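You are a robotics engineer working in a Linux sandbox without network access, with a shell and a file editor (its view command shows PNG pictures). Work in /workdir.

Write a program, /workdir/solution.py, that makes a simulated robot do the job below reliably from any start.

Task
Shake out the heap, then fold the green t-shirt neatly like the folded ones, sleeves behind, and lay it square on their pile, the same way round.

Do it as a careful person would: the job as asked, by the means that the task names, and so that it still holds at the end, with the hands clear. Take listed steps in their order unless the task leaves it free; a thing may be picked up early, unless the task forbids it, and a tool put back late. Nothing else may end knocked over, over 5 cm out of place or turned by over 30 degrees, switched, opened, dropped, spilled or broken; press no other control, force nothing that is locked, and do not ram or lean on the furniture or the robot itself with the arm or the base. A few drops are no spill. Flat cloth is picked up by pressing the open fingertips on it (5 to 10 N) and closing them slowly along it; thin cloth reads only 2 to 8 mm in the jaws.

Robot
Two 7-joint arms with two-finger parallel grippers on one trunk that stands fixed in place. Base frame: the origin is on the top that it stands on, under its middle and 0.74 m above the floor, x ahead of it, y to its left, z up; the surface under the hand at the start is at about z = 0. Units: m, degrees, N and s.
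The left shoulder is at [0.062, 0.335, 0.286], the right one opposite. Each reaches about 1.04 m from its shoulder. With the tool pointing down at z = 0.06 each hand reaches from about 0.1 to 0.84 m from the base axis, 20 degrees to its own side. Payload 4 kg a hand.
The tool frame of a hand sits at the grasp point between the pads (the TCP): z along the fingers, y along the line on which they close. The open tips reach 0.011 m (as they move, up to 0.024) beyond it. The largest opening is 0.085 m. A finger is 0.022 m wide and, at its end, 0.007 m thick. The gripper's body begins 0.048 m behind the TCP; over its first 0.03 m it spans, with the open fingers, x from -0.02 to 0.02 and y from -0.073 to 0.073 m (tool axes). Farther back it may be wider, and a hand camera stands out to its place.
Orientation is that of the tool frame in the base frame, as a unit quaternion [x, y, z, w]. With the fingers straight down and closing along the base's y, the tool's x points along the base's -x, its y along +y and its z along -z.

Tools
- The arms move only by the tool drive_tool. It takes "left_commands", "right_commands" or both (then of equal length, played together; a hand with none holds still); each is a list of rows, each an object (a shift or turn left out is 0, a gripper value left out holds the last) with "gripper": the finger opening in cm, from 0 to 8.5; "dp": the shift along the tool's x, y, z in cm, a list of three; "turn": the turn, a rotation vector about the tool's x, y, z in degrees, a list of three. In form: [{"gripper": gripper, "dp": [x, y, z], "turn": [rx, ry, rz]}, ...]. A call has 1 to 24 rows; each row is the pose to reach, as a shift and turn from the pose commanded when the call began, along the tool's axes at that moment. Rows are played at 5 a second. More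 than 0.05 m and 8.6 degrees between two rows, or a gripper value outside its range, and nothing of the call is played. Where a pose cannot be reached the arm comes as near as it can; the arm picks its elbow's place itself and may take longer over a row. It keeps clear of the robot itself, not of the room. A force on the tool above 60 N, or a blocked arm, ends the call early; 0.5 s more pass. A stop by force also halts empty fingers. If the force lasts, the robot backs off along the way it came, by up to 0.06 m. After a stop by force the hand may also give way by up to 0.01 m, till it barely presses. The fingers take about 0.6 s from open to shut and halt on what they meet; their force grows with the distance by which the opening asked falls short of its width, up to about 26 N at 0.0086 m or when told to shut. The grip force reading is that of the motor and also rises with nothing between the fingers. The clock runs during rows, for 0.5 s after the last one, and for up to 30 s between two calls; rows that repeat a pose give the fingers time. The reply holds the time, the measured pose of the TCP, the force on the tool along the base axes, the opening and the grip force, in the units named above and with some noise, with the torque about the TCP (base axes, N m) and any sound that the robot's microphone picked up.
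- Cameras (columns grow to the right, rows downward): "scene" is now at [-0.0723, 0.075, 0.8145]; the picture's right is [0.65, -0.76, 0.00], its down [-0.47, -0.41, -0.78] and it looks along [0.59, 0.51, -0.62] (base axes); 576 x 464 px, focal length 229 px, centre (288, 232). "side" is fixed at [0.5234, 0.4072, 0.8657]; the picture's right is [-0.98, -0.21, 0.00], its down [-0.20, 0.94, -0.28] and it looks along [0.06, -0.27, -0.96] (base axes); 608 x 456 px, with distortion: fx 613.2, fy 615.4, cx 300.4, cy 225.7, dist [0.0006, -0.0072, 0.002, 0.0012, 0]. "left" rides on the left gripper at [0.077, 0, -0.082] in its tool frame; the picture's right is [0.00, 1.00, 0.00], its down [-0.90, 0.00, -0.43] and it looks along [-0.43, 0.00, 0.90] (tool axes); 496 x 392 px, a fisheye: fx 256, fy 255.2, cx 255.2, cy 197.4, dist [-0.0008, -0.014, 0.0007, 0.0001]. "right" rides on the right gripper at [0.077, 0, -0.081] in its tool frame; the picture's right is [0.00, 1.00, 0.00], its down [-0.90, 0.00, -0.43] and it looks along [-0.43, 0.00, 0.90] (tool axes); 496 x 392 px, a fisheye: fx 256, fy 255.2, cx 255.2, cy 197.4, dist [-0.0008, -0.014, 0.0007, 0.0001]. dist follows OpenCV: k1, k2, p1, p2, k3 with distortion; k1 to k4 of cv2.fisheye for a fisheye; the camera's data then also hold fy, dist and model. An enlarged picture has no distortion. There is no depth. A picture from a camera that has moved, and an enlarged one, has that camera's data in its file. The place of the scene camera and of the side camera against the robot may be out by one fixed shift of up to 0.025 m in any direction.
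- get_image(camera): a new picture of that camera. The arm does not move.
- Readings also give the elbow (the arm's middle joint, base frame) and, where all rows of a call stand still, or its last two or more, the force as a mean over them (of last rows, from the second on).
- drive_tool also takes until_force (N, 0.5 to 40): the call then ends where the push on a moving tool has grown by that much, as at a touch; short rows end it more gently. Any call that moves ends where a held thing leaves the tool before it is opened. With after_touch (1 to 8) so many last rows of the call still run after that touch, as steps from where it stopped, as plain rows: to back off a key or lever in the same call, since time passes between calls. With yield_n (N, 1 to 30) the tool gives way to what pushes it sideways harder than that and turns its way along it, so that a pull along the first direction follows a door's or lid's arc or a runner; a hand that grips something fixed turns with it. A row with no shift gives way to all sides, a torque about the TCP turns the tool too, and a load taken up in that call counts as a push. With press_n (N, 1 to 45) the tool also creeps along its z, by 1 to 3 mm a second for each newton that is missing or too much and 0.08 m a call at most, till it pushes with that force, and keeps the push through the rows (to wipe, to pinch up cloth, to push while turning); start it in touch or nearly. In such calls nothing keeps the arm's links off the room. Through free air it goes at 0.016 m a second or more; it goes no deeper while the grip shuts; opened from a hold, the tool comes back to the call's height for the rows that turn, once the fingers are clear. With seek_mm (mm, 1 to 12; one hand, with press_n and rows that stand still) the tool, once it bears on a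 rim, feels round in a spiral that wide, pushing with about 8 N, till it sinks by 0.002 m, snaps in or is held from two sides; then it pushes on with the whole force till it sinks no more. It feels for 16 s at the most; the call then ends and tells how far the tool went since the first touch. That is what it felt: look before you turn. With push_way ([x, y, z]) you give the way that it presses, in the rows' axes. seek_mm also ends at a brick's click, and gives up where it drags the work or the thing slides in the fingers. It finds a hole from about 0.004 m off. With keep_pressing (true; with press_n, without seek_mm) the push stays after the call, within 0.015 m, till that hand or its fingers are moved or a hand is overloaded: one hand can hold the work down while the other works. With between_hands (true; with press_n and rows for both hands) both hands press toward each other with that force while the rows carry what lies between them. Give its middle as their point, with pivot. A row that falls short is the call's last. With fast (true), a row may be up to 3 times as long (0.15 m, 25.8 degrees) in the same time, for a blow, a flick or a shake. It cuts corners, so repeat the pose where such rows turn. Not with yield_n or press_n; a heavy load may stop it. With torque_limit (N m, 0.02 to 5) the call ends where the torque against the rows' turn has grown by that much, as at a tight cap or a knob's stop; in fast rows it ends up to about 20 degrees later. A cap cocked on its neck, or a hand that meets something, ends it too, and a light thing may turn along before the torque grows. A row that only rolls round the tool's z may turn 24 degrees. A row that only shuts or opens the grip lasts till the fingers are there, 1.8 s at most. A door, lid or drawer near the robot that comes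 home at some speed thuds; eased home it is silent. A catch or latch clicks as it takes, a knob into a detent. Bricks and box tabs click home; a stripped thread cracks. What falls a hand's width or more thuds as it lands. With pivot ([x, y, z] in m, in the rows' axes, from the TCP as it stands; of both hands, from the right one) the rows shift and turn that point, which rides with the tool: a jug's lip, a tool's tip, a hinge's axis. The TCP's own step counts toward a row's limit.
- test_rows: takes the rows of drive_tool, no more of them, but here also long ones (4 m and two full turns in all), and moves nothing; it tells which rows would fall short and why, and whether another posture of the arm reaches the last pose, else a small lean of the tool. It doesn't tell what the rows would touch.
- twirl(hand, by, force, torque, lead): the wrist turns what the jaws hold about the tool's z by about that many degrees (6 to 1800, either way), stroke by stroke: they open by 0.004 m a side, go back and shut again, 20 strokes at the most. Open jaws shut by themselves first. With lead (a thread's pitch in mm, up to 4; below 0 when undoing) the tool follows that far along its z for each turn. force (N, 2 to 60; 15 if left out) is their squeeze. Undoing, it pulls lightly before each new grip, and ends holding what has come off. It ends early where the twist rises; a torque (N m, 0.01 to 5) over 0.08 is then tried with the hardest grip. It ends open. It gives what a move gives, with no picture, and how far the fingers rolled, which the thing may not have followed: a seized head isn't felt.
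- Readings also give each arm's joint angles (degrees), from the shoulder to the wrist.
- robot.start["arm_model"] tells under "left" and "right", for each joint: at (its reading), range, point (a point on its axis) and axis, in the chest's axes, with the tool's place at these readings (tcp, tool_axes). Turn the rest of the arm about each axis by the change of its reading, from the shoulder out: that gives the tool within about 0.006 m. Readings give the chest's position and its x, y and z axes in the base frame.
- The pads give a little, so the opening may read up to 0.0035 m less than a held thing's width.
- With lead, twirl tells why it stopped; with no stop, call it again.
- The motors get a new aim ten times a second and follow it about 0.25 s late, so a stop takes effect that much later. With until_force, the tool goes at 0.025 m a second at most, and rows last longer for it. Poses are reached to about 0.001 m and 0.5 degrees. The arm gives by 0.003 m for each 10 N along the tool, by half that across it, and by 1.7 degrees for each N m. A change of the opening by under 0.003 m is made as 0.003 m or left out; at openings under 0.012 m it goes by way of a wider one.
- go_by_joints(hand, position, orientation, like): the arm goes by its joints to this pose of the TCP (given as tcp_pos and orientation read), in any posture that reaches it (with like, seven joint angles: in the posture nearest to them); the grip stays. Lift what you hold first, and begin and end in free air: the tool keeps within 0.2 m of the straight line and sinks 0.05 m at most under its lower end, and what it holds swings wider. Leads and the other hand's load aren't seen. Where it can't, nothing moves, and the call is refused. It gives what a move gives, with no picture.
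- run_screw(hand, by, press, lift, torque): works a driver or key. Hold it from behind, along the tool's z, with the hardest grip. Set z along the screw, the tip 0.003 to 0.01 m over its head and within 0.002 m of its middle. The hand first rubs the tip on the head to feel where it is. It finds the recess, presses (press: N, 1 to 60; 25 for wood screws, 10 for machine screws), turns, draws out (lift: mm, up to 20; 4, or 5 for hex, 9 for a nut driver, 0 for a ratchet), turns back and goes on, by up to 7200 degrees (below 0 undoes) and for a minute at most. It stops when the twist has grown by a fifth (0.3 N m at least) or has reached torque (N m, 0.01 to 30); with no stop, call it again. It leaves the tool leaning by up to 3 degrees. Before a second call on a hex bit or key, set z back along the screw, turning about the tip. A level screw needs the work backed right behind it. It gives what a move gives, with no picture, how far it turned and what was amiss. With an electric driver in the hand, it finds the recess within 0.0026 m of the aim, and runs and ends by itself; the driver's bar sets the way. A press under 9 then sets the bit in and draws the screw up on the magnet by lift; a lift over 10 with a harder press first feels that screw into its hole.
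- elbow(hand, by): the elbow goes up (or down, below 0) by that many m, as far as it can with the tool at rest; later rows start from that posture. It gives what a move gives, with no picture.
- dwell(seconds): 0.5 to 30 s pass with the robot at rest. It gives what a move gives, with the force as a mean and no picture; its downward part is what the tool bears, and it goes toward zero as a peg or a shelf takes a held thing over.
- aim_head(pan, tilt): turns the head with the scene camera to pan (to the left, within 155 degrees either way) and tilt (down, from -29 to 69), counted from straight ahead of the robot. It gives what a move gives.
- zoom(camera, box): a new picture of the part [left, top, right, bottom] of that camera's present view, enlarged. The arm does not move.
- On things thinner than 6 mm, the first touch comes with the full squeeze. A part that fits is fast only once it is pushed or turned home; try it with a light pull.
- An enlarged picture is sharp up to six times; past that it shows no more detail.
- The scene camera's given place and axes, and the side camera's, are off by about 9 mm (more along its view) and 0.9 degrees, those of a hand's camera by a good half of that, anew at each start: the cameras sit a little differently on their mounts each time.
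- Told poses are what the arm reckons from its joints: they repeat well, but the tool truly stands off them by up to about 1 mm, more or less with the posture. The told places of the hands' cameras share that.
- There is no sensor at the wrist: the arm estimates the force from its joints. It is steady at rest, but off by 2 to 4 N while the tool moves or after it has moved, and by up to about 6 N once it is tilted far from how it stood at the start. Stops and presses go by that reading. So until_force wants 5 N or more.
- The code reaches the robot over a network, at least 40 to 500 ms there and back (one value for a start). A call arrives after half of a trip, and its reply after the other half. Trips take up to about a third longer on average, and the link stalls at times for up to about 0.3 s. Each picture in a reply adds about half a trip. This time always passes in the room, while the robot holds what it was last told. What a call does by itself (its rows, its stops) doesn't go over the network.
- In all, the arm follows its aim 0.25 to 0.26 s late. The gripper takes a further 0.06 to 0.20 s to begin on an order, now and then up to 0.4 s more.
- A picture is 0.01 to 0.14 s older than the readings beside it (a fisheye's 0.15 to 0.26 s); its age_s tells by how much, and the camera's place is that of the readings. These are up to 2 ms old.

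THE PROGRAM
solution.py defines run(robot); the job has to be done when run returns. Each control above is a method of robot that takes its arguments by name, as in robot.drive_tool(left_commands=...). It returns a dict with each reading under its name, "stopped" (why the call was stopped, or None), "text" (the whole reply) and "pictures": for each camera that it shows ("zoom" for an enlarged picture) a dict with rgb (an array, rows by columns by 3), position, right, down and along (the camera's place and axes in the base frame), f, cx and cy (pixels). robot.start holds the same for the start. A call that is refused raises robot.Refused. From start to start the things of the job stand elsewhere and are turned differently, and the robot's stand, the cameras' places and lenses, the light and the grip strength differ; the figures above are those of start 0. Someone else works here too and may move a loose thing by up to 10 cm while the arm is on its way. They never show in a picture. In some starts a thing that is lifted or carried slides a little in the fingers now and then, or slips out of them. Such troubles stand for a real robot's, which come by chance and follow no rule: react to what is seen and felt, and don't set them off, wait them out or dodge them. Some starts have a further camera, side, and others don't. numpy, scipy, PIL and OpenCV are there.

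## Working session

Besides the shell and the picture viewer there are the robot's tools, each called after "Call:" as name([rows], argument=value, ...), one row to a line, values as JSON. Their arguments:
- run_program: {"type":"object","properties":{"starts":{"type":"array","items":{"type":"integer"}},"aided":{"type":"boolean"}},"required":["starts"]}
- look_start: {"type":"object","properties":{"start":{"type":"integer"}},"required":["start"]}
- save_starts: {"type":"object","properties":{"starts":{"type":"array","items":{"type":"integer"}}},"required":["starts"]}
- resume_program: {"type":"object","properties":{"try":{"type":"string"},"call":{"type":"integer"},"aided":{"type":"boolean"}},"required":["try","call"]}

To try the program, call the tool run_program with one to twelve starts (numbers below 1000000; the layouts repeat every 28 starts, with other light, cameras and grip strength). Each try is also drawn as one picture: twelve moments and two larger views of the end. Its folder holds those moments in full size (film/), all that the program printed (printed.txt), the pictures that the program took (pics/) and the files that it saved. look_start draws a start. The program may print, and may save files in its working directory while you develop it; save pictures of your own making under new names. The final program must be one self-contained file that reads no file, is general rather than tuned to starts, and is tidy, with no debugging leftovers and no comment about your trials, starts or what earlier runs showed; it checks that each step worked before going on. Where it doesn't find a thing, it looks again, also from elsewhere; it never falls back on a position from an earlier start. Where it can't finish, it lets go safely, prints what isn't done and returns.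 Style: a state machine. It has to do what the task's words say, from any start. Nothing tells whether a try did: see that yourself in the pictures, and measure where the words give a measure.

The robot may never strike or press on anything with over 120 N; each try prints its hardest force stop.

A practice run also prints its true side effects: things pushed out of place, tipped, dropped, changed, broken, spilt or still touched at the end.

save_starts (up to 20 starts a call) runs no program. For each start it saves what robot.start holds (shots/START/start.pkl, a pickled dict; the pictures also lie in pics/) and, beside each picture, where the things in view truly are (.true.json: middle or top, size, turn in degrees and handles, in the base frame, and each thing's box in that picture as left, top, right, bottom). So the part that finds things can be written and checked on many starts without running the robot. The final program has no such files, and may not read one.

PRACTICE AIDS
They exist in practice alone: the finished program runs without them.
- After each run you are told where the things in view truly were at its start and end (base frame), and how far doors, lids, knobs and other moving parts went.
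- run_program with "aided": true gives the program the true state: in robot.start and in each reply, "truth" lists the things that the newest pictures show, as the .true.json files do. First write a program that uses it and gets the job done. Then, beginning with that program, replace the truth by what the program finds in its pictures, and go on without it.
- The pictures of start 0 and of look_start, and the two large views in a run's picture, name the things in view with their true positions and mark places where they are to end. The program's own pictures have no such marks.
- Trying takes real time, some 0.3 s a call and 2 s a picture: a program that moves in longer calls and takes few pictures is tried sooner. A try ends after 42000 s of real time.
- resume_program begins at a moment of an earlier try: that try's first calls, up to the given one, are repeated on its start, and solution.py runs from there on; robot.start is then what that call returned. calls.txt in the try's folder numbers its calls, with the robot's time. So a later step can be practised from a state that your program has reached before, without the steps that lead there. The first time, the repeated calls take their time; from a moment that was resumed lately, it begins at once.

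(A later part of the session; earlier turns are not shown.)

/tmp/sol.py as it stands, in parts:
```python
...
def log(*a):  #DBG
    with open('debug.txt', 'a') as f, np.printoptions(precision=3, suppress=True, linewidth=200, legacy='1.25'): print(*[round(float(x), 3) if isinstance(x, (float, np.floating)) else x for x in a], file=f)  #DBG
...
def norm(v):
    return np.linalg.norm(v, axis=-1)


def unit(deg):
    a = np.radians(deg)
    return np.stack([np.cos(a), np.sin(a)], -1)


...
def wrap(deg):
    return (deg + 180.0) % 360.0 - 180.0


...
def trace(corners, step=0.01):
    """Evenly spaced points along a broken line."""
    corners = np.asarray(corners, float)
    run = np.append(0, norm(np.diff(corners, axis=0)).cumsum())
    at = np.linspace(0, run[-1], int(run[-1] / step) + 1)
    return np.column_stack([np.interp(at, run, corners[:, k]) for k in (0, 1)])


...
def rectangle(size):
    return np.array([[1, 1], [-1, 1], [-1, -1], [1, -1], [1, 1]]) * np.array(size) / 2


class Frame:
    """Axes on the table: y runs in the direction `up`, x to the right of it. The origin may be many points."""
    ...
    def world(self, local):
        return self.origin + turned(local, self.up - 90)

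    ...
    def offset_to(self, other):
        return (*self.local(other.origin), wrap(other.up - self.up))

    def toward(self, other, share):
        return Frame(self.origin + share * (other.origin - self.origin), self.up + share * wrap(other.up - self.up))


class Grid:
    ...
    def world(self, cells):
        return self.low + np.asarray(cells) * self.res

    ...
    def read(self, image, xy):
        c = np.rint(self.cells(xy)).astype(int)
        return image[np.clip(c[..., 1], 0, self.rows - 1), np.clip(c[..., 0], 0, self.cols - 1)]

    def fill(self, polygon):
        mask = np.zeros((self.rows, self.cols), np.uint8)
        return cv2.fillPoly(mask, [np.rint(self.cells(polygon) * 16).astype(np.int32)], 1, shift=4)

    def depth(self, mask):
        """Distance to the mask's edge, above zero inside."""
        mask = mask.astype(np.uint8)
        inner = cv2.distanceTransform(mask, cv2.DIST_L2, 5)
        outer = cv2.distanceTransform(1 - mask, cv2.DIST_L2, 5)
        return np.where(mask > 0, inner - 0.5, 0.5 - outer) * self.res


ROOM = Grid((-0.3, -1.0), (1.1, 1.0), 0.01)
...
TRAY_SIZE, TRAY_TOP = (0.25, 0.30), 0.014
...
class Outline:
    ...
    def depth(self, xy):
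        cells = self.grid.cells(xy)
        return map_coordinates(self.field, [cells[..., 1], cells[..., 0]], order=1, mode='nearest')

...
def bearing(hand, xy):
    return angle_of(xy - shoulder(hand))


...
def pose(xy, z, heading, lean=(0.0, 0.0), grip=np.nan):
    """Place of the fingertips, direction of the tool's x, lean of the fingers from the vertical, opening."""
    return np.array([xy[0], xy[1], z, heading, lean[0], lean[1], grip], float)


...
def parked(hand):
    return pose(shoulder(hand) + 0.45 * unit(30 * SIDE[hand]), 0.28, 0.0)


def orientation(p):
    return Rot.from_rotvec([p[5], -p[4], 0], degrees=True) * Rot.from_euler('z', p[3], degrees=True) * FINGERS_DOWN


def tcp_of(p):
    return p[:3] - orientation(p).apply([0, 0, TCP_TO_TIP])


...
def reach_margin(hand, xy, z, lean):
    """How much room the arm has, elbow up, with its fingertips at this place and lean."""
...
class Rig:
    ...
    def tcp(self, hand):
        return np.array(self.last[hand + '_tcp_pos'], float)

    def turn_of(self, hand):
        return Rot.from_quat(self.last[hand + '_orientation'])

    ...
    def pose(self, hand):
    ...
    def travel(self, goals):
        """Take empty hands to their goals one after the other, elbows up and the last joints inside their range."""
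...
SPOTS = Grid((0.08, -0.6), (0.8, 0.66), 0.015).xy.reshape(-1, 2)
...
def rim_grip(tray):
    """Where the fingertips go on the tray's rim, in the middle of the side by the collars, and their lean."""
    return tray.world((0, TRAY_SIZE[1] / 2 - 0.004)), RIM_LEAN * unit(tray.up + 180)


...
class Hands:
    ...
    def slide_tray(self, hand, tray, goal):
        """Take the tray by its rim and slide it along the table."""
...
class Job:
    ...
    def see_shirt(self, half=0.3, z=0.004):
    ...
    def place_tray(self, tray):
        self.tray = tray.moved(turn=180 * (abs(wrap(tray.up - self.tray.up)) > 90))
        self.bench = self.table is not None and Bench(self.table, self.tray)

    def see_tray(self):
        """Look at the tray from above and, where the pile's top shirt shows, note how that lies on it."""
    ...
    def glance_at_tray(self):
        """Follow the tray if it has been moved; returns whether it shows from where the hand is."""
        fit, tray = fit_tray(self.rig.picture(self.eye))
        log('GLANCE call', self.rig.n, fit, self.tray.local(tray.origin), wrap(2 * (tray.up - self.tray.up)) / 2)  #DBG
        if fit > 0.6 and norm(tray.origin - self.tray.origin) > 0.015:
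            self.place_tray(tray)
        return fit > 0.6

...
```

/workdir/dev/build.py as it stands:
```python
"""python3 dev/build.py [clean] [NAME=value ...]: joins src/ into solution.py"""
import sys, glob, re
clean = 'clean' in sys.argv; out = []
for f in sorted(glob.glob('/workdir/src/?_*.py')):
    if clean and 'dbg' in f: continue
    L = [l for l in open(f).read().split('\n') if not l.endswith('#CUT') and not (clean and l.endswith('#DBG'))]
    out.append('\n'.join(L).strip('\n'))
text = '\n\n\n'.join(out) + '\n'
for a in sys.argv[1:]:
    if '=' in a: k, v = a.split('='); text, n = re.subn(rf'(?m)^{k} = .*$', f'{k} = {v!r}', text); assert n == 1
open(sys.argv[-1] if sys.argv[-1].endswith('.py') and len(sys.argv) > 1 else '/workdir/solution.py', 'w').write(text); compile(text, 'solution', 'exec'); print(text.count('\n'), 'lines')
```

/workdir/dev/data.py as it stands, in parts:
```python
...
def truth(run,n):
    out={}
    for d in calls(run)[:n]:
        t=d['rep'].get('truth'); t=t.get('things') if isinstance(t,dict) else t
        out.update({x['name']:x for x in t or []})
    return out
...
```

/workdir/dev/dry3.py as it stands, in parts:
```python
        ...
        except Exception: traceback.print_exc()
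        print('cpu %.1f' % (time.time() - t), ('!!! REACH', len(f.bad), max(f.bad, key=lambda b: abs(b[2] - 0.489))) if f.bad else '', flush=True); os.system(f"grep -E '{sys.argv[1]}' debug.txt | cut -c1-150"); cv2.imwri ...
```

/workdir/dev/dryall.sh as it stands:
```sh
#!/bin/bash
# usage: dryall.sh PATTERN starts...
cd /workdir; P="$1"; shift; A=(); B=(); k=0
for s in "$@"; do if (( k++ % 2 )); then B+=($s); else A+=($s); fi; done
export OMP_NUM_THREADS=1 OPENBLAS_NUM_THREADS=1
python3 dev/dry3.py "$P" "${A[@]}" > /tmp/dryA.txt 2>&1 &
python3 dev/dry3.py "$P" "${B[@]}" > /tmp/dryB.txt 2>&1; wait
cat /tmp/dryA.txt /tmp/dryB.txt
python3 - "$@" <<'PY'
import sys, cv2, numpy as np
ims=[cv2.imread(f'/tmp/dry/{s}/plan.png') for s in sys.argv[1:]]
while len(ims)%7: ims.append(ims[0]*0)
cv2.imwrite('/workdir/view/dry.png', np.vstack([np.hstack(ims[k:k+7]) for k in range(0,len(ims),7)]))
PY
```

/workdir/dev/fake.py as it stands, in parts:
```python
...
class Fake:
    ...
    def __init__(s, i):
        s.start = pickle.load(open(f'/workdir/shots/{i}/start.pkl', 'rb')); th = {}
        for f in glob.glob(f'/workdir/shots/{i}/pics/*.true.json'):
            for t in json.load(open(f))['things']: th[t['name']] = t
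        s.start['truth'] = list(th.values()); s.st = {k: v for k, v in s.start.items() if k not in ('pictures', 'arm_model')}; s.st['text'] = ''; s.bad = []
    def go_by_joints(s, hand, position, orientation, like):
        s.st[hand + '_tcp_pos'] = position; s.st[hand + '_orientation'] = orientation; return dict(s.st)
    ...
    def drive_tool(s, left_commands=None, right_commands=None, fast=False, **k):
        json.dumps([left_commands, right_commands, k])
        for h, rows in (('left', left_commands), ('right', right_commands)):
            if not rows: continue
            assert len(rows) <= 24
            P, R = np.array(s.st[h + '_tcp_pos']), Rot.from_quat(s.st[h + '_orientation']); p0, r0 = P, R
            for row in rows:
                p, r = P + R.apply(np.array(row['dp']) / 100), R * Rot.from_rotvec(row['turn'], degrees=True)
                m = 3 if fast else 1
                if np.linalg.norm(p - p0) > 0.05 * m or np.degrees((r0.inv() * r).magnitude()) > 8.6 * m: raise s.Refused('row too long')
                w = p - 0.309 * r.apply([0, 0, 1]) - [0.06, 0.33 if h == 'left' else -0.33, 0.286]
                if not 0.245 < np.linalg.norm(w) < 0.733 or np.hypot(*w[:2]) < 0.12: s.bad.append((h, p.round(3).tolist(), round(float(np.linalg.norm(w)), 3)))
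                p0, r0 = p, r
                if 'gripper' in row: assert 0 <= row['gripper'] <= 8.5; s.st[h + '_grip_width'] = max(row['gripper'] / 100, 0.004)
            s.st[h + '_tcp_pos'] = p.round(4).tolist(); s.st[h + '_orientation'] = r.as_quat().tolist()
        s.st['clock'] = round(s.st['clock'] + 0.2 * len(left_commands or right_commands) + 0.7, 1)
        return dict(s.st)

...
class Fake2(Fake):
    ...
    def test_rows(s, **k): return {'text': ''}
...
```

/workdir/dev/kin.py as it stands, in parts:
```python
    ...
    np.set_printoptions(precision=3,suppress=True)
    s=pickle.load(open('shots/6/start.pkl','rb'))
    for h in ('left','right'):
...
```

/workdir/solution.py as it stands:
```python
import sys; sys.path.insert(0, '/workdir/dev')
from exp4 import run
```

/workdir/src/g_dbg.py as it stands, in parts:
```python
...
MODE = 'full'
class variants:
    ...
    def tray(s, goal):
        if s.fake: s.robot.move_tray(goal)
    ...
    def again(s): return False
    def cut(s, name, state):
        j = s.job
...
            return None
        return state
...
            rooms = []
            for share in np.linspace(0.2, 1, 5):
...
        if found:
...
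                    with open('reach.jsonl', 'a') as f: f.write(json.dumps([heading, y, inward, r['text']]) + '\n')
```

View /workdir/view/a.jpg

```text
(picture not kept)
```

```bash
cd /workdir && python3 - <<'EOF'
import re,pickle
s=open('src/g_dbg.py').read()
i=s.index('    def cut(s, name, state):')
s=s[:i]+'''    def cut(s, name, state):
        j = s.job
        if MODE == 'probe' and name == 'survey' and state == j.inspect:
            try: s.probe(j)
            except Failed as e: print('probe failed', e); log('FAILED probe', e)
            j.tray_home = None
            return None
        return state
    def probe(s, j):
        rig = j.rig; j.see_shirt(); j.glance_at_tray(); home = j.tray
        clear = np.minimum(j.bench.off_feet - 0.015, -ROOM.depth(ROOM.fill(j.outline.points)) - 0.02); rim = trace(rectangle(TRAY_SIZE), 0.04); found = []
        near = SPOTS[norm(SPOTS - home.origin) < 0.3]; want = Frame((0.42, 0.22), -120) if home.origin[1] > 0.35 else Frame((0.5, 0.15), -160) if home.origin[1] > 0 else Frame((0.55, -0.2), -175)
        for turn in range(-90, 1, 10):
            rooms = []
            for share in np.linspace(0.2, 1, 5):
                t = home.toward(Frame(near, home.up + turn), share); xy, lean = rim_grip(t)
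                rooms += [ROOM.read(j.bench.on_table, t.origin) - 0.11, reach_margin(j.eye, xy, 0.0, lean) - 0.005, *[ROOM.read(clear, t.world(p)) for p in rim]]
            found += [(norm(p - want.origin) + 0.004 * abs(wrap(home.up + turn - want.up)), *p, home.up + turn) for p in near[np.minimum.reduce(rooms) > 0]]
        if found:
            goal = Frame(min(found)[1:3], min(found)[3]); log('PROBE goal', np.array(home.offset_to(goal)))
            for k, g in enumerate((goal, home)):
                j.hands.slide_tray(j.eye, j.tray, g); j.place_tray(g); s.tray(g); j.see_tray(); log('PROBE error', k, np.array(g.offset_to(j.tray)))
        if s.start in (6, 34) and not s.fake:
            rig.travel({'left': parked('left')})
            for heading in (0, 90, 180, -45):
                rig.travel({'right': pose((0.33, -0.05), 0.17, heading)})
                for y, inward in itertools.product((0.25, 0.2, 0.15, 0.1, 0.0, -0.06, -0.1, -0.13, -0.16, -0.2), (0, 12, 24)):
                    back, origin = rig.turn_of('right').inv(), rig.tcp('right')
                    P = [pose((x, y), 0.006, heading, -inward * unit(bearing('right', np.array([x, y])))) for x in 0.31 - 0.0125 * np.arange(24)]
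                    r = s.robot.test_rows(right_commands=[{'dp': (back.apply(tcp_of(p) - origin) * 100).tolist(), 'turn': (back * orientation(p)).as_rotvec(degrees=True).tolist(), 'gripper': 4.0} for p in P])
                    with open('reach.jsonl', 'a') as f: f.write(json.dumps([heading, y, inward, r['text']]) + '\\n')
'''
open('src/g_dbg.py','w').write(s)
s=open('dev/fake.py').read()
s=s.replace("print('!!! REACH', h, p.round(3), np.linalg.norm(w), np.hypot(*w[:2]))","s.bad.append((h, p.round(3).tolist(), round(float(np.linalg.norm(w)), 3)))").replace("s.st['text'] = ''\n","s.st['text'] = ''; s.bad = []\n",1)
open('dev/fake.py','w').write(s)
s=open('dev/dry3.py').read()
s=s.replace("print('cpu %.1f' % (time.time() - t), flush=True);","print('cpu %.1f' % (time.time() - t), ('!!! REACH', len(f.bad), max(f.bad, key=lambda b: abs(b[2] - 0.489))) if f.bad else '', flush=True);")
open('dev/dry3.py','w').write(s)
st=pickle.load(open('shots/6/start.pkl','rb'))
print([ (j['range']) for j in st['arm_model']['right']['joints']] if 'joints' in st['arm_model']['right'] else st['arm_model']['right'])
EOF
python3 dev/build.py MODE=probe /tmp/sol.py && dev/dryall.sh 'PROBE|FAILED' 0 1 2 6 7 11 14 17 24 12 22 4 | grep -v -E '^(clock|Not done)' | cut -c1-140
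```

```text
{'at': [-47.96, 35.69, -88.15, 90.04, 35.78, 88.98, 139.52], 'range': [[-175.0, 175.0], [-126.0, 126.0], [-175.0, 175.0], [2.0, 145.0], [-175.0, 175.0], [-117.0, 117.0], [-175.0, 175.0]], 'point': [[0.06, -0.33, -0.1283], [0.056, -0.3336, 0.0], [0.1335, -0.429, 0.1709], [0.2123, -0.5162, 0.3455], [0.3673, -0.3767, 0.3452], [0.4477, -0.3077, 0.3431], [0.4476, -0.3079, 0.1757]], 'axis': [[0.0, 0.0, 1.0], [0.7427, 0.6697, 0.0], [-0.3906, 0.4332, -0.8122], [-0.5197, 0.6245, 0.583], [-0.7596, -0.6501, 0.0194], [-0.6503, 0.7597, -0.0018], [0.0, 0.0024, 1.0]], 'slides': [False, False, False, False, False, False, False], 'tcp': [0.4476, -0.3083, 0.0336], 'tool_axes': [[-1.0, -0.0015, 0.0], [-0.0015, 1.0, -0.0024], [0.0, -0.0024, -1.0]]}
1523 lines
== start 0
cpu 4.7 
PROBE goal [ -0.03   -0.051 -70.   ]
PROBE error 0 [-0.002  0.007 -0.   ]
PROBE error 1 [ 0.003 -0.006  0.4  ]
== start 2
cpu 4.2 
PROBE goal [  0.133   0.039 -30.   ]
PROBE error 0 [-0.006  0.004  0.   ]
PROBE error 1 [0.001 0.007 0.4  ]
== start 7
cpu 4.6 
PROBE goal [  0.074   0.004 -70.   ]
PROBE error 0 [-0.001  0.007  0.   ]
PROBE error 1 [ 0.006 -0.002  0.4  ]
== start 14
cpu 4.2 
PROBE goal [  0.019  -0.054 -40.   ]
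PROBE error 0 [0.006 0.    0.   ]
PROBE error 1 [0.004 0.005 0.   ]
== start 24
cpu 4.4 
PROBE goal [  0.003  -0.031 -70.   ]
PROBE error 0 [0.003 0.006 0.4  ]
PROBE error 1 [ 0.006 -0.001  0.4  ]
== start 22
cpu 4.4 
PROBE goal [  0.004   0.067 -30.   ]
PROBE error 0 [-0.006  0.003  0.   ]
PROBE error 1 [-0.005  0.005  0.4  ]
== start 1
cpu 5.2 
PROBE goal [  0.105  -0.063 -30.   ]
PROBE error 0 [-0.     0.007  0.4  ]
PROBE error 1 [0.004 0.005 0.4  ]
== start 6
cpu 4.1 
PROBE goal [  0.027  -0.029 -70.   ]
PROBE error 0 [0.004 0.006 0.4  ]
PROBE error 1 [ 0.006 -0.002  0.   ]
== start 11
cpu 4.6 
PROBE goal [ -0.04   -0.007 -70.   ]
PROBE error 0 [0.002 0.006 0.4  ]
PROBE error 1 [0.003 0.005 0.   ]
== start 17
cpu 4.4 
PROBE goal [ -0.01    0.004 -30.   ]
PROBE error 0 [-0.004  0.005  0.   ]
PROBE error 1 [-0.001  0.006  0.4  ]
== start 12
cpu 5.0 
PROBE goal [  0.165   0.023 -40.   ]
PROBE error 0 [-0.002  0.006  0.   ]
PROBE error 1 [0.004 0.005 0.4  ]
== start 4
cpu 4.3 
PROBE goal [ -0.026   0.037 -10.   ]
PROBE error 0 [-0.006  0.003  0.   ]
PROBE error 1 [-0.006  0.003  0.4  ]
```

```bash
cd /workdir && python3 dev/build.py MODE=probe
```

```text
1523 lines
```

Call:
run_program(starts=[28,29,30,34,35,39,42,45,52,40,50,32], aided=true)

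```text
start 28: the program ran to its end; ended at 63 s after 29 calls; force stops 0; side effects: tee tray was pushed out of place; picture: runs/012_start28/film.png
truly, at the start (base frame, m): green t-shirt middle [0.623, 0.316, 0.032], its own corners (two of the hem, then the upper outer ends) [[0.69, 0.359, 0.001], [0.63, 0.316, 0.001], [0.531, 0.377, 0.001], [0.709, 0.276, 0.001]], the middle of its top edge [0.539, 0.294, 0.005], 21% lying open; folded yellow t-shirt middle [0.403, 0.537, 0.037], turned -129.0 degrees; folded red t-shirt middle [0.408, 0.542, 0.016], turned -131.0 degrees; laundry tray middle [0.402, 0.541, 0.007], turned -130.0 degrees
truly, at the end (base frame, m): green t-shirt middle [0.623, 0.316, 0.032], its own corners (two of the hem, then the upper outer ends) [[0.69, 0.359, 0.001], [0.63, 0.316, 0.001], [0.531, 0.377, 0.001], [0.709, 0.276, 0.001]], the middle of its top edge [0.539, 0.294, 0.005], 21% lying open; folded yellow t-shirt middle [0.413, 0.592, 0.037], turned 152.0 degrees; folded red t-shirt middle [0.419, 0.587, 0.016], turned 149.0 degrees; laundry tray middle [0.416, 0.59, 0.007], turned 151.0 degrees
probe failed something is in the way of the fingers
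Not done: the shirt is not folded and not on the pile.
clock 63.3 {'survey': 1}

start 29: the program ran to its end; ended at 109 s after 34 calls; force stops 0; side effects: none; picture: runs/012_start29/film.png
truly, at the start (base frame, m): green t-shirt middle [0.482, -0.464, 0.032], its own corners (two of the hem, then the upper outer ends) [[0.534, -0.524, 0.001], [0.483, -0.471, 0.001], [0.531, -0.365, 0.001], [0.454, -0.554, 0.001]], the middle of its top edge [0.449, -0.383, 0.005], 20% lying open; folded yellow t-shirt middle [0.677, -0.276, 0.037], turned 138.0 degrees; folded red t-shirt middle [0.681, -0.279, 0.016], turned 135.0 degrees; laundry tray middle [0.681, -0.276, 0.007], turned 137.0 degrees
truly, at the end (base frame, m): green t-shirt middle [0.482, -0.464, 0.032], its own corners (two of the hem, then the upper outer ends) [[0.534, -0.524, 0.001], [0.483, -0.471, 0.001], [0.53, -0.365, 0.001], [0.454, -0.554, 0.001]], the middle of its top edge [0.449, -0.383, 0.005], 20% lying open; folded yellow t-shirt middle [0.672, -0.273, 0.037], turned 138.0 degrees
Not done: the shirt is not folded and not on the pile.
clock 109.3 {'survey': 1}

start 30: the program ran to its end; ended at 89 s after 32 calls; force stops 0; side effects: none; picture: runs/012_start30/film.png
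truly, at the start (base frame, m): green t-shirt middle [0.56, 0.33, 0.032], its own corners (two of the hem, then the upper outer ends) [[0.631, 0.365, 0.001], [0.567, 0.329, 0.001], [0.475, 0.401, 0.001], [0.641, 0.281, 0.001]], the middle of its top edge [0.474, 0.317, 0.005], 20% lying open; folded yellow t-shirt middle [0.295, 0.582, 0.037], turned -130.0 degrees; folded red t-shirt middle [0.3, 0.586, 0.016], turned -132.0 degrees; laundry tray middle [0.295, 0.586, 0.007], turned -131.0 degrees
truly, at the end (base frame, m): green t-shirt middle [0.56, 0.33, 0.032], its own corners (two of the hem, then the upper outer ends) [[0.631, 0.365, 0.001], [0.567, 0.329, 0.001], [0.475, 0.401, 0.001], [0.641, 0.281, 0.001]], the middle of its top edge [0.474, 0.317, 0.005], 20% lying open; folded yellow t-shirt middle [0.294, 0.593, 0.037], turned -132.0 degrees; folded red t-shirt middle [0.3, 0.595, 0.016], turned -134.0 degrees; laundry tray middle [0.296, 0.596, 0.007], turned -132.0 degrees
Not done: the shirt is not folded and not on the pile.
clock 89.1 {'survey': 1}

start 34: the program ran to its end; ended at 139 s after 159 calls; force stops 0; side effects: none; picture: runs/012_start34/film.png
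truly, at the start (base frame, m): green t-shirt middle [0.59, -0.135, 0.032], its own corners (two of the hem, then the upper outer ends) [[0.667, -0.153, 0.001], [0.595, -0.14, 0.001], [0.57, -0.026, 0.001], [0.62, -0.224, 0.001]], the middle of its top edge [0.516, -0.089, 0.005], 21% lying open; folded yellow t-shirt middle [0.578, 0.179, 0.037], turned -180.0 degrees; folded red t-shirt middle [0.581, 0.18, 0.016], turned 178.0 degrees; laundry tray middle [0.581, 0.182, 0.007], turned 179.0 degrees
truly, at the end (base frame, m): green t-shirt middle [0.59, -0.135, 0.032], its own corners (two of the hem, then the upper outer ends) [[0.667, -0.153, 0.001], [0.595, -0.14, 0.001], [0.57, -0.026, 0.001], [0.62, -0.224, 0.001]], the middle of its top edge [0.516, -0.089, 0.005], 21% lying open
Not done: the shirt is not folded and not on the pile.
clock 139.0 {'survey': 1}

start 35: the program ran to its end; ended at 98 s after 34 calls; force stops 0; side effects: none; picture: runs/012_start35/film.png
truly, at the start (base frame, m): green t-shirt middle [0.595, -0.121, 0.032], its own corners (two of the hem, then the upper outer ends) [[0.673, -0.106, 0.001], [0.602, -0.123, 0.001], [0.534, -0.029, 0.001], [0.659, -0.19, 0.001]], the middle of its top edge [0.509, -0.108, 0.005], 21% lying open; folded yellow t-shirt middle [0.55, 0.2, 0.037], turned -177.0 degrees; folded red t-shirt middle [0.554, 0.201, 0.016], turned -180.0 degrees; laundry tray middle [0.553, 0.203, 0.007], turned -178.0 degrees
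truly, at the end (base frame, m): green t-shirt middle [0.595, -0.121, 0.032], its own corners (two of the hem, then the upper outer ends) [[0.673, -0.106, 0.001], [0.602, -0.123, 0.001], [0.534, -0.029, 0.001], [0.659, -0.19, 0.001]], the middle of its top edge [0.509, -0.108, 0.005], 21% lying open
Not done: the shirt is not folded and not on the pile.
clock 97.7 {'survey': 1}

start 39: the program ran to its end; ended at 69 s after 25 calls; force stops 0; side effects: none; picture: runs/012_start39/film.png
truly, at the start (base frame, m): green t-shirt middle [0.6, 0.398, 0.032], its own corners (two of the hem, then the upper outer ends) [[0.659, 0.452, 0.001], [0.608, 0.4, 0.001], [0.5, 0.444, 0.001], [0.692, 0.373, 0.001]], the middle of its top edge [0.521, 0.363, 0.005], 21% lying open; folded yellow t-shirt middle [0.352, 0.636, 0.037], turned -142.0 degrees; folded red t-shirt middle [0.349, 0.635, 0.016], turned -144.0 degrees; laundry tray middle [0.352, 0.64, 0.007], turned -143.0 degrees
truly, at the end (base frame, m): green t-shirt middle [0.6, 0.398, 0.032], its own corners (two of the hem, then the upper outer ends) [[0.659, 0.452, 0.001], [0.608, 0.4, 0.001], [0.5, 0.444, 0.001], [0.692, 0.373, 0.001]], the middle of its top edge [0.521, 0.363, 0.005], 21% lying open; folded yellow t-shirt middle [0.352, 0.636, 0.037], turned -142.0 degrees; folded red t-shirt middle [0.349, 0.635, 0.016], turned -144.0 degrees; laundry tray middle [0.352, 0.64, 0.007], turned -143.0 degrees
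Not done: the shirt is not folded and not on the pile.
clock 68.8 {'survey': 1}

start 42: the program ran to its end; ended at 62 s after 25 calls; force stops 0; side effects: none; picture: runs/012_start42/film.png
truly, at the start (base frame, m): green t-shirt middle [0.546, 0.431, 0.032], its own corners (two of the hem, then the upper outer ends) [[0.617, 0.467, 0.001], [0.554, 0.43, 0.001], [0.461, 0.502, 0.001], [0.627, 0.382, 0.001]], the middle of its top edge [0.46, 0.418, 0.005], 20% lying open; folded yellow t-shirt middle [0.326, 0.643, 0.037], turned -134.0 degrees; folded red t-shirt middle [0.327, 0.646, 0.016], turned -136.0 degrees; laundry tray middle [0.326, 0.647, 0.007], turned -135.0 degrees
truly, at the end (base frame, m): green t-shirt middle [0.546, 0.431, 0.032], its own corners (two of the hem, then the upper outer ends) [[0.617, 0.467, 0.001], [0.554, 0.43, 0.001], [0.461, 0.502, 0.001], [0.627, 0.382, 0.001]], the middle of its top edge [0.46, 0.418, 0.005], 20% lying open; folded yellow t-shirt middle [0.326, 0.643, 0.037], turned -134.0 degrees; folded red t-shirt middle [0.327, 0.646, 0.016], turned -136.0 degrees; laundry tray middle [0.326, 0.647, 0.007], turned -135.0 degrees
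Not done: the shirt is not folded and not on the pile.
clock 61.8 {'survey': 1}

start 45: the program ran to its end; ended at 50 s after 20 calls; force stops 0; side effects: none; picture: runs/012_start45/film.png
truly, at the start (base frame, m): green t-shirt middle [0.504, 0.389, 0.032], its own corners (two of the hem, then the upper outer ends) [[0.577, 0.421, 0.001], [0.511, 0.388, 0.001], [0.423, 0.464, 0.001], [0.582, 0.336, 0.001]], the middle of its top edge [0.417, 0.381, 0.005], 21% lying open; folded yellow t-shirt middle [0.245, 0.599, 0.037], turned -131.0 degrees; folded red t-shirt middle [0.249, 0.602, 0.016], turned -134.0 degrees; laundry tray middle [0.244, 0.603, 0.007], turned -132.0 degrees
truly, at the end (base frame, m): green t-shirt middle [0.504, 0.389, 0.032], its own corners (two of the hem, then the upper outer ends) [[0.577, 0.421, 0.001], [0.511, 0.388, 0.001], [0.423, 0.464, 0.001], [0.582, 0.336, 0.001]], the middle of its top edge [0.417, 0.381, 0.005], 21% lying open; folded yellow t-shirt middle [0.25, 0.595, 0.037], turned -131.0 degrees; folded red t-shirt middle [0.254, 0.598, 0.016], turned -133.0 degrees; laundry tray middle [0.25, 0.599, 0.007], turned -132.0 degrees
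probe failed the fingers missed the rim of the tray
Not done: the shirt is not folded and not on the pile.
clock 50.3 {'survey': 1}

start 52: the program ran to its end; ended at 91 s after 34 calls; force stops 0; side effects: none; picture: runs/012_start52/film.png
truly, at the start (base frame, m): green t-shirt middle [0.642, 0.404, 0.032], its own corners (two of the hem, then the upper outer ends) [[0.669, 0.479, 0.001], [0.648, 0.409, 0.001], [0.531, 0.398, 0.001], [0.734, 0.425, 0.001]], the middle of its top edge [0.588, 0.336, 0.005], 21% lying open; folded yellow t-shirt middle [0.424, 0.598, 0.037], turned -137.0 degrees; folded red t-shirt middle [0.424, 0.6, 0.016], turned -139.0 degrees; laundry tray middle [0.424, 0.602, 0.007], turned -138.0 degrees
truly, at the end (base frame, m): green t-shirt middle [0.642, 0.404, 0.032], its own corners (two of the hem, then the upper outer ends) [[0.669, 0.479, 0.001], [0.648, 0.409, 0.001], [0.531, 0.398, 0.001], [0.734, 0.425, 0.001]], the middle of its top edge [0.588, 0.336, 0.005], 21% lying open; folded yellow t-shirt middle [0.426, 0.589, 0.037], turned -137.0 degrees; folded red t-shirt middle [0.426, 0.591, 0.016], turned -140.0 degrees; laundry tray middle [0.426, 0.593, 0.007], turned -138.0 degrees
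Not done: the shirt is not folded and not on the pile.
clock 91.0 {'survey': 1}

start 40: the program ran to its end; ended at 124 s after 34 calls; force stops 0; side effects: none; picture: runs/012_start40/film.png
truly, at the start (base frame, m): green t-shirt middle [0.461, -0.521, 0.032], its own corners (two of the hem, then the upper outer ends) [[0.519, -0.576, 0.001], [0.463, -0.528, 0.001], [0.499, -0.418, 0.001], [0.443, -0.614, 0.001]], the middle of its top edge [0.42, -0.445, 0.005], 20% lying open
truly, at the end (base frame, m): green t-shirt middle [0.461, -0.521, 0.032], its own corners (two of the hem, then the upper outer ends) [[0.519, -0.576, 0.001], [0.463, -0.528, 0.001], [0.499, -0.418, 0.001], [0.443, -0.614, 0.001]], the middle of its top edge [0.42, -0.445, 0.005], 20% lying open
Not done: the shirt is not folded and not on the pile.
clock 123.8 {'survey': 1}

start 50: the program ran to its end; ended at 88 s after 32 calls; force stops 0; side effects: none; picture: runs/012_start50/film.png
truly, at the start (base frame, m): green t-shirt middle [0.471, 0.305, 0.032], its own corners (two of the hem, then the upper outer ends) [[0.512, 0.373, 0.001], [0.478, 0.308, 0.001], [0.362, 0.32, 0.001], [0.566, 0.307, 0.001]], the middle of its top edge [0.405, 0.248, 0.005], 21% lying open; folded yellow t-shirt middle [0.188, 0.524, 0.037], turned -128.0 degrees; folded red t-shirt middle [0.193, 0.529, 0.016], turned -130.0 degrees; laundry tray middle [0.187, 0.528, 0.007], turned -129.0 degrees
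truly, at the end (base frame, m): green t-shirt middle [0.471, 0.305, 0.032], its own corners (two of the hem, then the upper outer ends) [[0.512, 0.373, 0.001], [0.478, 0.308, 0.001], [0.362, 0.32, 0.001], [0.566, 0.307, 0.001]], the middle of its top edge [0.405, 0.248, 0.005], 21% lying open; folded yellow t-shirt middle [0.184, 0.531, 0.037], turned -128.0 degrees; folded red t-shirt middle [0.19, 0.536, 0.016], turned -131.0 degrees; laundry tray middle [0.185, 0.534, 0.007], turned -130.0 degrees
truly, parts that move: brown carton left top flap turns from 90 (shut) to 0 (open) degrees: 0 at the start, 0 to 0 on the way, 0 at the end; brown carton front top flap turns from 90 (shut) to 0 (open) degrees: 0 at the start, 0 to 0 on the way, 0 at the end; brown carton back top flap turns from 90 (shut) to 0 (open) degrees: 0 at the start, 0 to 0 on the way, 0 at the end
Not done: the shirt is not folded and not on the pile.
clock 87.9 {'survey': 1}

start 32: the program ran to its end; ended at 86 s after 32 calls; force stops 0; side effects: none; picture: runs/012_start32/film.png
truly, at the start (base frame, m): green t-shirt middle [0.427, 0.307, 0.032], its own corners (two of the hem, then the upper outer ends) [[0.497, 0.344, 0.001], [0.434, 0.307, 0.001], [0.341, 0.376, 0.001], [0.509, 0.26, 0.001]], the middle of its top edge [0.341, 0.293, 0.005], 21% lying open; folded yellow t-shirt middle [0.181, 0.536, 0.037], turned -142.0 degrees; folded red t-shirt middle [0.177, 0.535, 0.016], turned -145.0 degrees; laundry tray middle [0.181, 0.54, 0.007], turned -144.0 degrees
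truly, at the end (base frame, m): green t-shirt middle [0.427, 0.307, 0.032], its own corners (two of the hem, then the upper outer ends) [[0.497, 0.344, 0.001], [0.434, 0.307, 0.001], [0.341, 0.376, 0.001], [0.509, 0.26, 0.001]], the middle of its top edge [0.341, 0.293, 0.005], 21% lying open; folded yellow t-shirt middle [0.191, 0.531, 0.037], turned -144.0 degrees; folded red t-shirt middle [0.188, 0.531, 0.016], turned -146.0 degrees; laundry tray middle [0.191, 0.536, 0.007], turned -145.0 degrees
truly, parts that move: brown carton left top flap turns from 90 (shut) to 0 (open) degrees: 0 at the start, 0 to 0 on the way, 0 at the end; brown carton front top flap turns from 90 (shut) to 0 (open) degrees: 0 at the start, 0 to 0 on the way, 0 at the end
Not done: the shirt is not folded and not on the pile.
clock 86.3 {'survey': 1}
```

```bash
cd /workdir && python3 - <<'EOF'
import sys; sys.path.insert(0,'dev')
from data import *
for s in (28,29,30,32,34,35,39,40,42,45,50,52):
    run=f'runs/012_start{s}'; print('==',s)
    for l in open(run+'/debug.txt'):
        l=l.rstrip()
        if l.startswith('TRAY'):
            n=int(l.split()[2]); t=truth(run,n).get('laundry tray')
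            v=[float(x) for x in re.findall(r'-?\d+\.?\d*',l)]
            print('  TRAY',n,'fit',v[1],'err', np.round((np.array(v[2:4])-t['centre'][:2])*1000) if t else None, round((v[4]-t['yaw']-90+90)%180-90,1) if t else None, end=' ')
        elif l.startswith(('PILE','PROBE','FAILED','  refused')): print('  ',l[:110])
EOF
```

```text
== 28
  TRAY 9 fit 0.636 err [ 1. 11.] 0.4    PILE 0.956 [  -0.005   -0.008 -177.464]
   PROBE goal [ -0.04   -0.004 -80.   ]
  TRAY 22 fit 0.5 err [ 6. 11.] 0.6   TRAY 24 fit 0.664 err [9. 9.] 1.8    PILE 0.963 [0.003 0.005 0.975]
   PROBE error 0 [ 0.007 -0.012  2.4  ]
   FAILED probe something is in the way of the fingers
== 29
  TRAY 9 fit 0.955 err [-3.  0.] -0.2   TRAY 11 fit 0.964 err [-5.  1.] -0.2    PILE 0.939 [  -0.001   -0.001 -176.863]
   PROBE goal [  0.019  -0.092 -40.   ]
  TRAY 24 fit 0.936 err [-4.  1.] 1.0    PILE 0.93 [0.002 0.002 1.692]
   PROBE error 0 [-0.003  0.005  1.2  ]
  TRAY 33 fit 0.964 err [-6.  2.] -0.2    PILE 0.927 [-0.     0.002  2.709]
   PROBE error 1 [0.007 0.001 0.   ]
== 30
  TRAY 9 fit 0.864 err [ 0. -9.] -1.0    PILE 0.958 [  -0.004   -0.002 -176.868]
   PROBE goal [ -0.024   0.016 -50.   ]
  TRAY 22 fit 0.936 err [ -3. -12.] 0.2    PILE 0.944 [ 0.003 -0.003  1.643]
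   PROBE error 0 [0.008 0.01  0.4  ]
  TRAY 31 fit 0.845 err [ 0. -9.] -1.2    PILE 0.949 [ 0.003 -0.002  2.523]
   PROBE error 1 [ 0.002  0.007 -2.   ]
== 32
  TRAY 9 fit 1.0 err [ 5. -5.] -0.4    PILE 0.935 [  -0.001   -0.001 -177.507]
   PROBE goal [ -0.039   0.021 -10.   ]
  TRAY 22 fit 1.0 err [ 4. -6.] -1.0    PILE 0.945 [0.    0.001 2.259]
   PROBE error 0 [0.002 0.006 0.4  ]
  TRAY 31 fit 1.0 err [ 4. -6.] -0.6    PILE 0.936 [0.    0.002 2.331]
   PROBE error 1 [-0.004  0.009 -1.2  ]
== 34
  TRAY 9 fit 1.0 err [-1. -2.] 0.2    PILE 0.96 [  -0.      -0.003 -177.477]
   PROBE goal [  0.036  -0.045 -70.   ]
  TRAY 23 fit 1.0 err [ 0. -2.] 0.0    PILE 0.967 [0.003 0.001 2.331]
   PROBE error 0 [-0.001 -0.001  0.8  ]
  TRAY 33 fit 1.0 err [-2. -2.] 0.2    PILE 0.955 [-0.     0.003  2.36 ]
   PROBE error 1 [0.003 0.    0.   ]
== 35
  TRAY 9 fit 0.891 err [  1. -11.] -0.8    PILE 0.952 [  -0.004   -0.002 -177.346]
   PROBE goal [  0.084   0.01  -70.   ]
  TRAY 23 fit 1.0 err [ -3. -12.] 0.0    PILE 0.961 [0.004 0.001 1.706]
   PROBE error 0 [-0.009  0.009  0.8  ]
  TRAY 33 fit 0.918 err [  0. -12.] -1.0    PILE 0.959 [0.004 0.002 2.774]
   PROBE error 1 [ 0.009  0.011 -1.2  ]
== 39
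  TRAY 9 fit 0.064 err [-516. -751.] -44.2   TRAY 11 fit 0.064 err [-517. -756.] -43.8   TRAY 20 fit 0.991 err [-6.  3.] -0.6    PILE 0.9 [   0.002   -0.004 -177.712]
== 40
  TRAY 9 fit 0.909 err [ 0. -3.] -0.6    PILE 0.958 [  -0.004   -0.002 -177.574]
   PROBE goal [  0.149   0.064 -40.   ]
  TRAY 23 fit 0.909 err [-1. -2.] -0.2    PILE 0.967 [0.003 0.002 2.244]
   PROBE error 0 [-0.001  0.001  0.4  ]
  TRAY 33 fit 0.918 err [ 1. -3.] 0.0    PILE 0.959 [0.005 0.003 2.608]
   PROBE error 1 [-0.001  0.    -0.4  ]
== 42
  TRAY 9 fit 0.091 err [-274. -780.] -18.6   TRAY 11 fit 0.218 err [-410. -494.] 30.6   TRAY 20 fit 0.827 err [  3. -12.] -0.2    PILE 0.851 [-0.002  0.     2.007]
== 45
  TRAY 9 fit 0.973 err [ 12. -11.] -0.4    PILE 0.922 [   0.      0.   -177.58]
   PROBE goal [ -0.063  -0.011 -40.   ]
   FAILED probe the fingers missed the rim of the tray
== 50
  TRAY 9 fit 0.945 err [-4.  3.] -0.2    PILE 0.964 [  -0.004   -0.003 -177.354]
   PROBE goal [ -0.054   0.075 -30.   ]
  TRAY 22 fit 0.927 err [-4.  3.] -0.4    PILE 0.969 [0.003 0.002 2.292]
   PROBE error 0 [ 0.005 -0.004  0.8  ]
  TRAY 31 fit 0.936 err [-4.  3.] 0.4    PILE 0.964 [0.004 0.001 2.448]
   PROBE error 1 [-0.004 -0.005 -0.4  ]
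== 52
  TRAY 9 fit 0.973 err [ 5. -7.] 0.0    PILE 0.956 [  -0.      -0.002 -177.815]
   PROBE goal [  0.012  -0.038 -70.   ]
  TRAY 23 fit 0.991 err [ 6. -6.] 0.0    PILE 0.964 [0.004 0.001 2.306]
   PROBE error 0 [-0.006  0.003  0.   ]
  TRAY 33 fit 0.9 err [ 9. -4.] -0.8    PILE 0.956 [0.005 0.002 2.406]
   PROBE error 1 [-0.     0.008 -0.8  ]
```

```bash
cd /workdir && sed -n '/PROBE goal/,$p' runs/012_start28/debug.txt | cut -c1-150; echo; sed -n '/PROBE goal/,$p' runs/012_start45/debug.txt | cut -c1-150;  head -c 1500 runs/012_start34/reach.jsonl
```

```text
PROBE goal [ -0.04   -0.004 -80.   ]
headings ((53.21571130449243, False, 50.39999999999998),)
  #14 go_by_joints real 11 clock 27.8  
        l 0 [0.5187, 0.456, 0.1936] F [0.1, 1.4, 0.6] w 0.085 0.1 [-6, 33, 5, 82, 6, 71, -41]
  #15 drive_tool real 4 clock 29.0  {'fast': False}
        l 3 [0.5191, 0.4557, 0.0931] F [1.2, 1.1, 1.4] w 0.029 0.0 [-6, 41, 5, 89, 6, 57, -43]
  #16 drive_tool real 10 clock 32.1  {'until_force': 12}
        l 7 [0.5193, 0.4558, 0.0285] F [-0.3, 1.7, 0.9] w 0.029 0.0 [-6, 47, 5, 91, 6, 48, -44]
  #17 drive_tool real 6 clock 33.7  {'fast': False}
        l 3 [0.5186, 0.4548, 0.0289] F [-0.3, 1.6, 1.2] w 0.006 42.6 [-6, 47, 5, 92, 6, 48, -44]
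  #18 drive_tool real 58 clock 42.0  {'until_force': 20}
        l 24 [0.3506, 0.4534, 0.0299] F [1.5, -0.6, 1.3] w 0.006 42.6 [-4, 32, 14, 139, 51, 1, -6]
  #19 drive_tool real 12 clock 44.4  {'fast': False}
        l 7 [0.3414, 0.4352, 0.1302] F [-0.2, 1.3, -2.6] w 0.029 0.1 [-24, 12, -16, 134, 28, 28, 13]
  #20 drive_tool real 4 clock 45.9  {'fast': True}
        l 2 [0.3411, 0.4344, 0.1829] F [-0.7, -0.1, -0.6] w 0.085 0.1 [-29, 5, -19, 129, 18, 40, 26]
  #21 go_by_joints real 8 clock 48.8  
        l 0 [0.3701, 0.5477, 0.3885] F [-1.6, -0.7, -2.1] w 0.085 0.0 [-53, 4, -19, 87, 1, 81, -1]
  #22 zoom real 2 clock None  
TRAY call 22 0.5 [0.422 0.601] 61.6
  #23 go_by_joints real 4 clock 50.5  
        l 0 [0.3706, 0.5479, 0.4284] F [-0.6, 1.5, -1.3] w 0.085 0.0 [-52, 4, -19, 80, 1, 88, -1]
  #24 zoom real 1 clock None  
TRAY call 24 0.664 [0.425 0.599] 62.8
PILE 0.963 [0.003 0.005 0.975]
PROBE error 0 [ 0.007 -0.012  2.4  ]
headings ((52.11701340877483, False, -27.200000000000045),)
  #25 go_by_joints real 12 clock 54.5  
        l 0 [0.3555, 0.4641, 0.1937] F [0.0, 0.7, -0.4] w 0.085 0.1 [-42, 7, -28, 125, 18, 42, 28]
  #26 drive_tool real 6 clock 56.2  {'fast': False}
        l 3 [0.357, 0.4642, 0.0932] F [-0.8, -1.0, -0.5] w 0.03 0.0 [-28, 21, -15, 134, 42, 22, 2]
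  #27 drive_tool real 10 clock 58.7 stopped in row 5 (left hand): the force on the tool changed by as much as was asked; the commanded pose now lies o
        l 7 [0.3557, 0.4643, 0.0577] F [0.0, -1.1, -1.0] w 0.03 0.0 [-18, 26, -3, 136, 53, 13, -8]
FAILED probe something is in the way of the fingers
  #28 drive_tool real 7 clock 60.6  {'fast': True}
        l 3 [0.3559, 0.4649, 0.183] F [-2.0, 0.0, -1.7] w 0.085 0.1 [-42, 8, -28, 126, 20, 39, 26]
  #29 go_by_joints real 10 clock 63.3  
        l 0 [0.4499, 0.5551, 0.3043] F [-0.4, 0.7, -2.3] w 0.085 0.1 [-30, 19, 0, 82, 0, 77, 30]

PROBE goal [ -0.063  -0.011 -40.   ]
headings ((26.73373244778822, False, 47.60000000000002),)
  #14 go_by_joints real 10 clock 33.7  
        l 0 [0.3668, 0.4902, 0.1934] F [0.2, 0.3, 0.9] w 0.085 0.0 [-34, 18, -19, 109, 18, 60, -43]
  #15 drive_tool real 4 clock 35.1  {'fast': False}
        l 3 [0.3673, 0.4898, 0.0934] F [-0.7, 1.2, 0.3] w 0.029 0.0 [-31, 29, -17, 117, 27, 44, -53]
  #16 drive_tool real 17 clock 38.9 stopped in row 7 (left hand): the force on the tool changed by as much as was asked; the commanded pose now lies o
        l 7 [0.3675, 0.4892, 0.0335] F [0.1, -0.5, 2.4] w 0.029 0.5 [-26, 37, -11, 120, 32, 34, -59]
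  #17 drive_tool real 9 clock 40.7  {'fast': False}
        l 3 [0.3644, 0.4938, 0.0365] F [-7.2, 5.7, 22.9] w 0.0 27.8 [-26, 36, -11, 120, 32, 34, -59]
  #18 drive_tool real 13 clock 43.7  {'fast': False}
        l 7 [0.3825, 0.4761, 0.1286] F [-0.3, 2.1, 0.0] w 0.029 0.1 [-28, 26, -17, 113, 22, 50, -50]
FAILED probe the fingers missed the rim of the tray
  #19 drive_tool real 5 clock 45.4  {'fast': True}
        l 2 [0.3819, 0.4765, 0.1831] F [2.0, 0.1, -1.7] w 0.085 0.1 [-30, 20, -18, 109, 18, 59, -46]
  #20 go_by_joints real 17 clock 50.3  
        l 0 [0.4501, 0.5553, 0.3037] F [-0.7, -0.1, 1.5] w 0.085 0.0 [-31, 20, -1, 82, 0, 77, 29]
[0, 0.25, 0, "right hand would fall short: row 15, 16, 17, 18, 19, 20, 21, 22, 23, 24 (row 15: the arm would meet the other arm; short by 0.005 m and 0.0 degrees; no clear posture reaches the last pose from here)"]
[0, 0.25, 12, "right hand would fall short: row 14, 15, 16, 17, 18, 19, 20, 21, 22, 23, 24 (row 14: the arm would meet the other arm; short by 0.009 m and 0.0 degrees; no clear posture reaches the last pose from here)"]
[0, 0.25, 24, "right hand would fall short: row 1, 2, 3, 4, 5, 6, 7, 14, 15, 16, 17, 18, 19, 20, 21, 22, 23, 24 (row 1: joint 4 at its end (1 is at the shoulder); short by 0.029 m and 2.0 degrees; no clear posture reaches the last pose from here)"]
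[0, 0.2, 0, "every row is in reach"]
[0, 0.2, 12, "right hand would fall short: row 16, 17, 18, 19, 20, 21, 22, 23, 24 (row 16: the arm would meet the other arm; short by 0.013 m and 0.0 degrees; no clear posture reaches the last pose from here; it does with the tool turned by [15.0, 0.0, 0.0] degrees about the base axes)"]
[0, 0.2, 24, "right hand would fall short: row 15, 16, 17, 18, 19, 20, 21, 22, 23, 24 (row 15: the arm would meet the other arm; short by 0.014 m and 1.0 degrees; no clear posture reaches the last pose from here; it does with the tool turned by [30.0, 0.0, 1.0] degrees about the base axes)"]
[0, 0.15, 0, "every row is in reach"]
[0, 0.15, 12, "every row is in reach"]
[0, 0.15, 24, "right hand would fall short: row 15, 16, 17, 18, 19, 20, 21, 22, 23, 24 (row 15: the arm would meet the o
```

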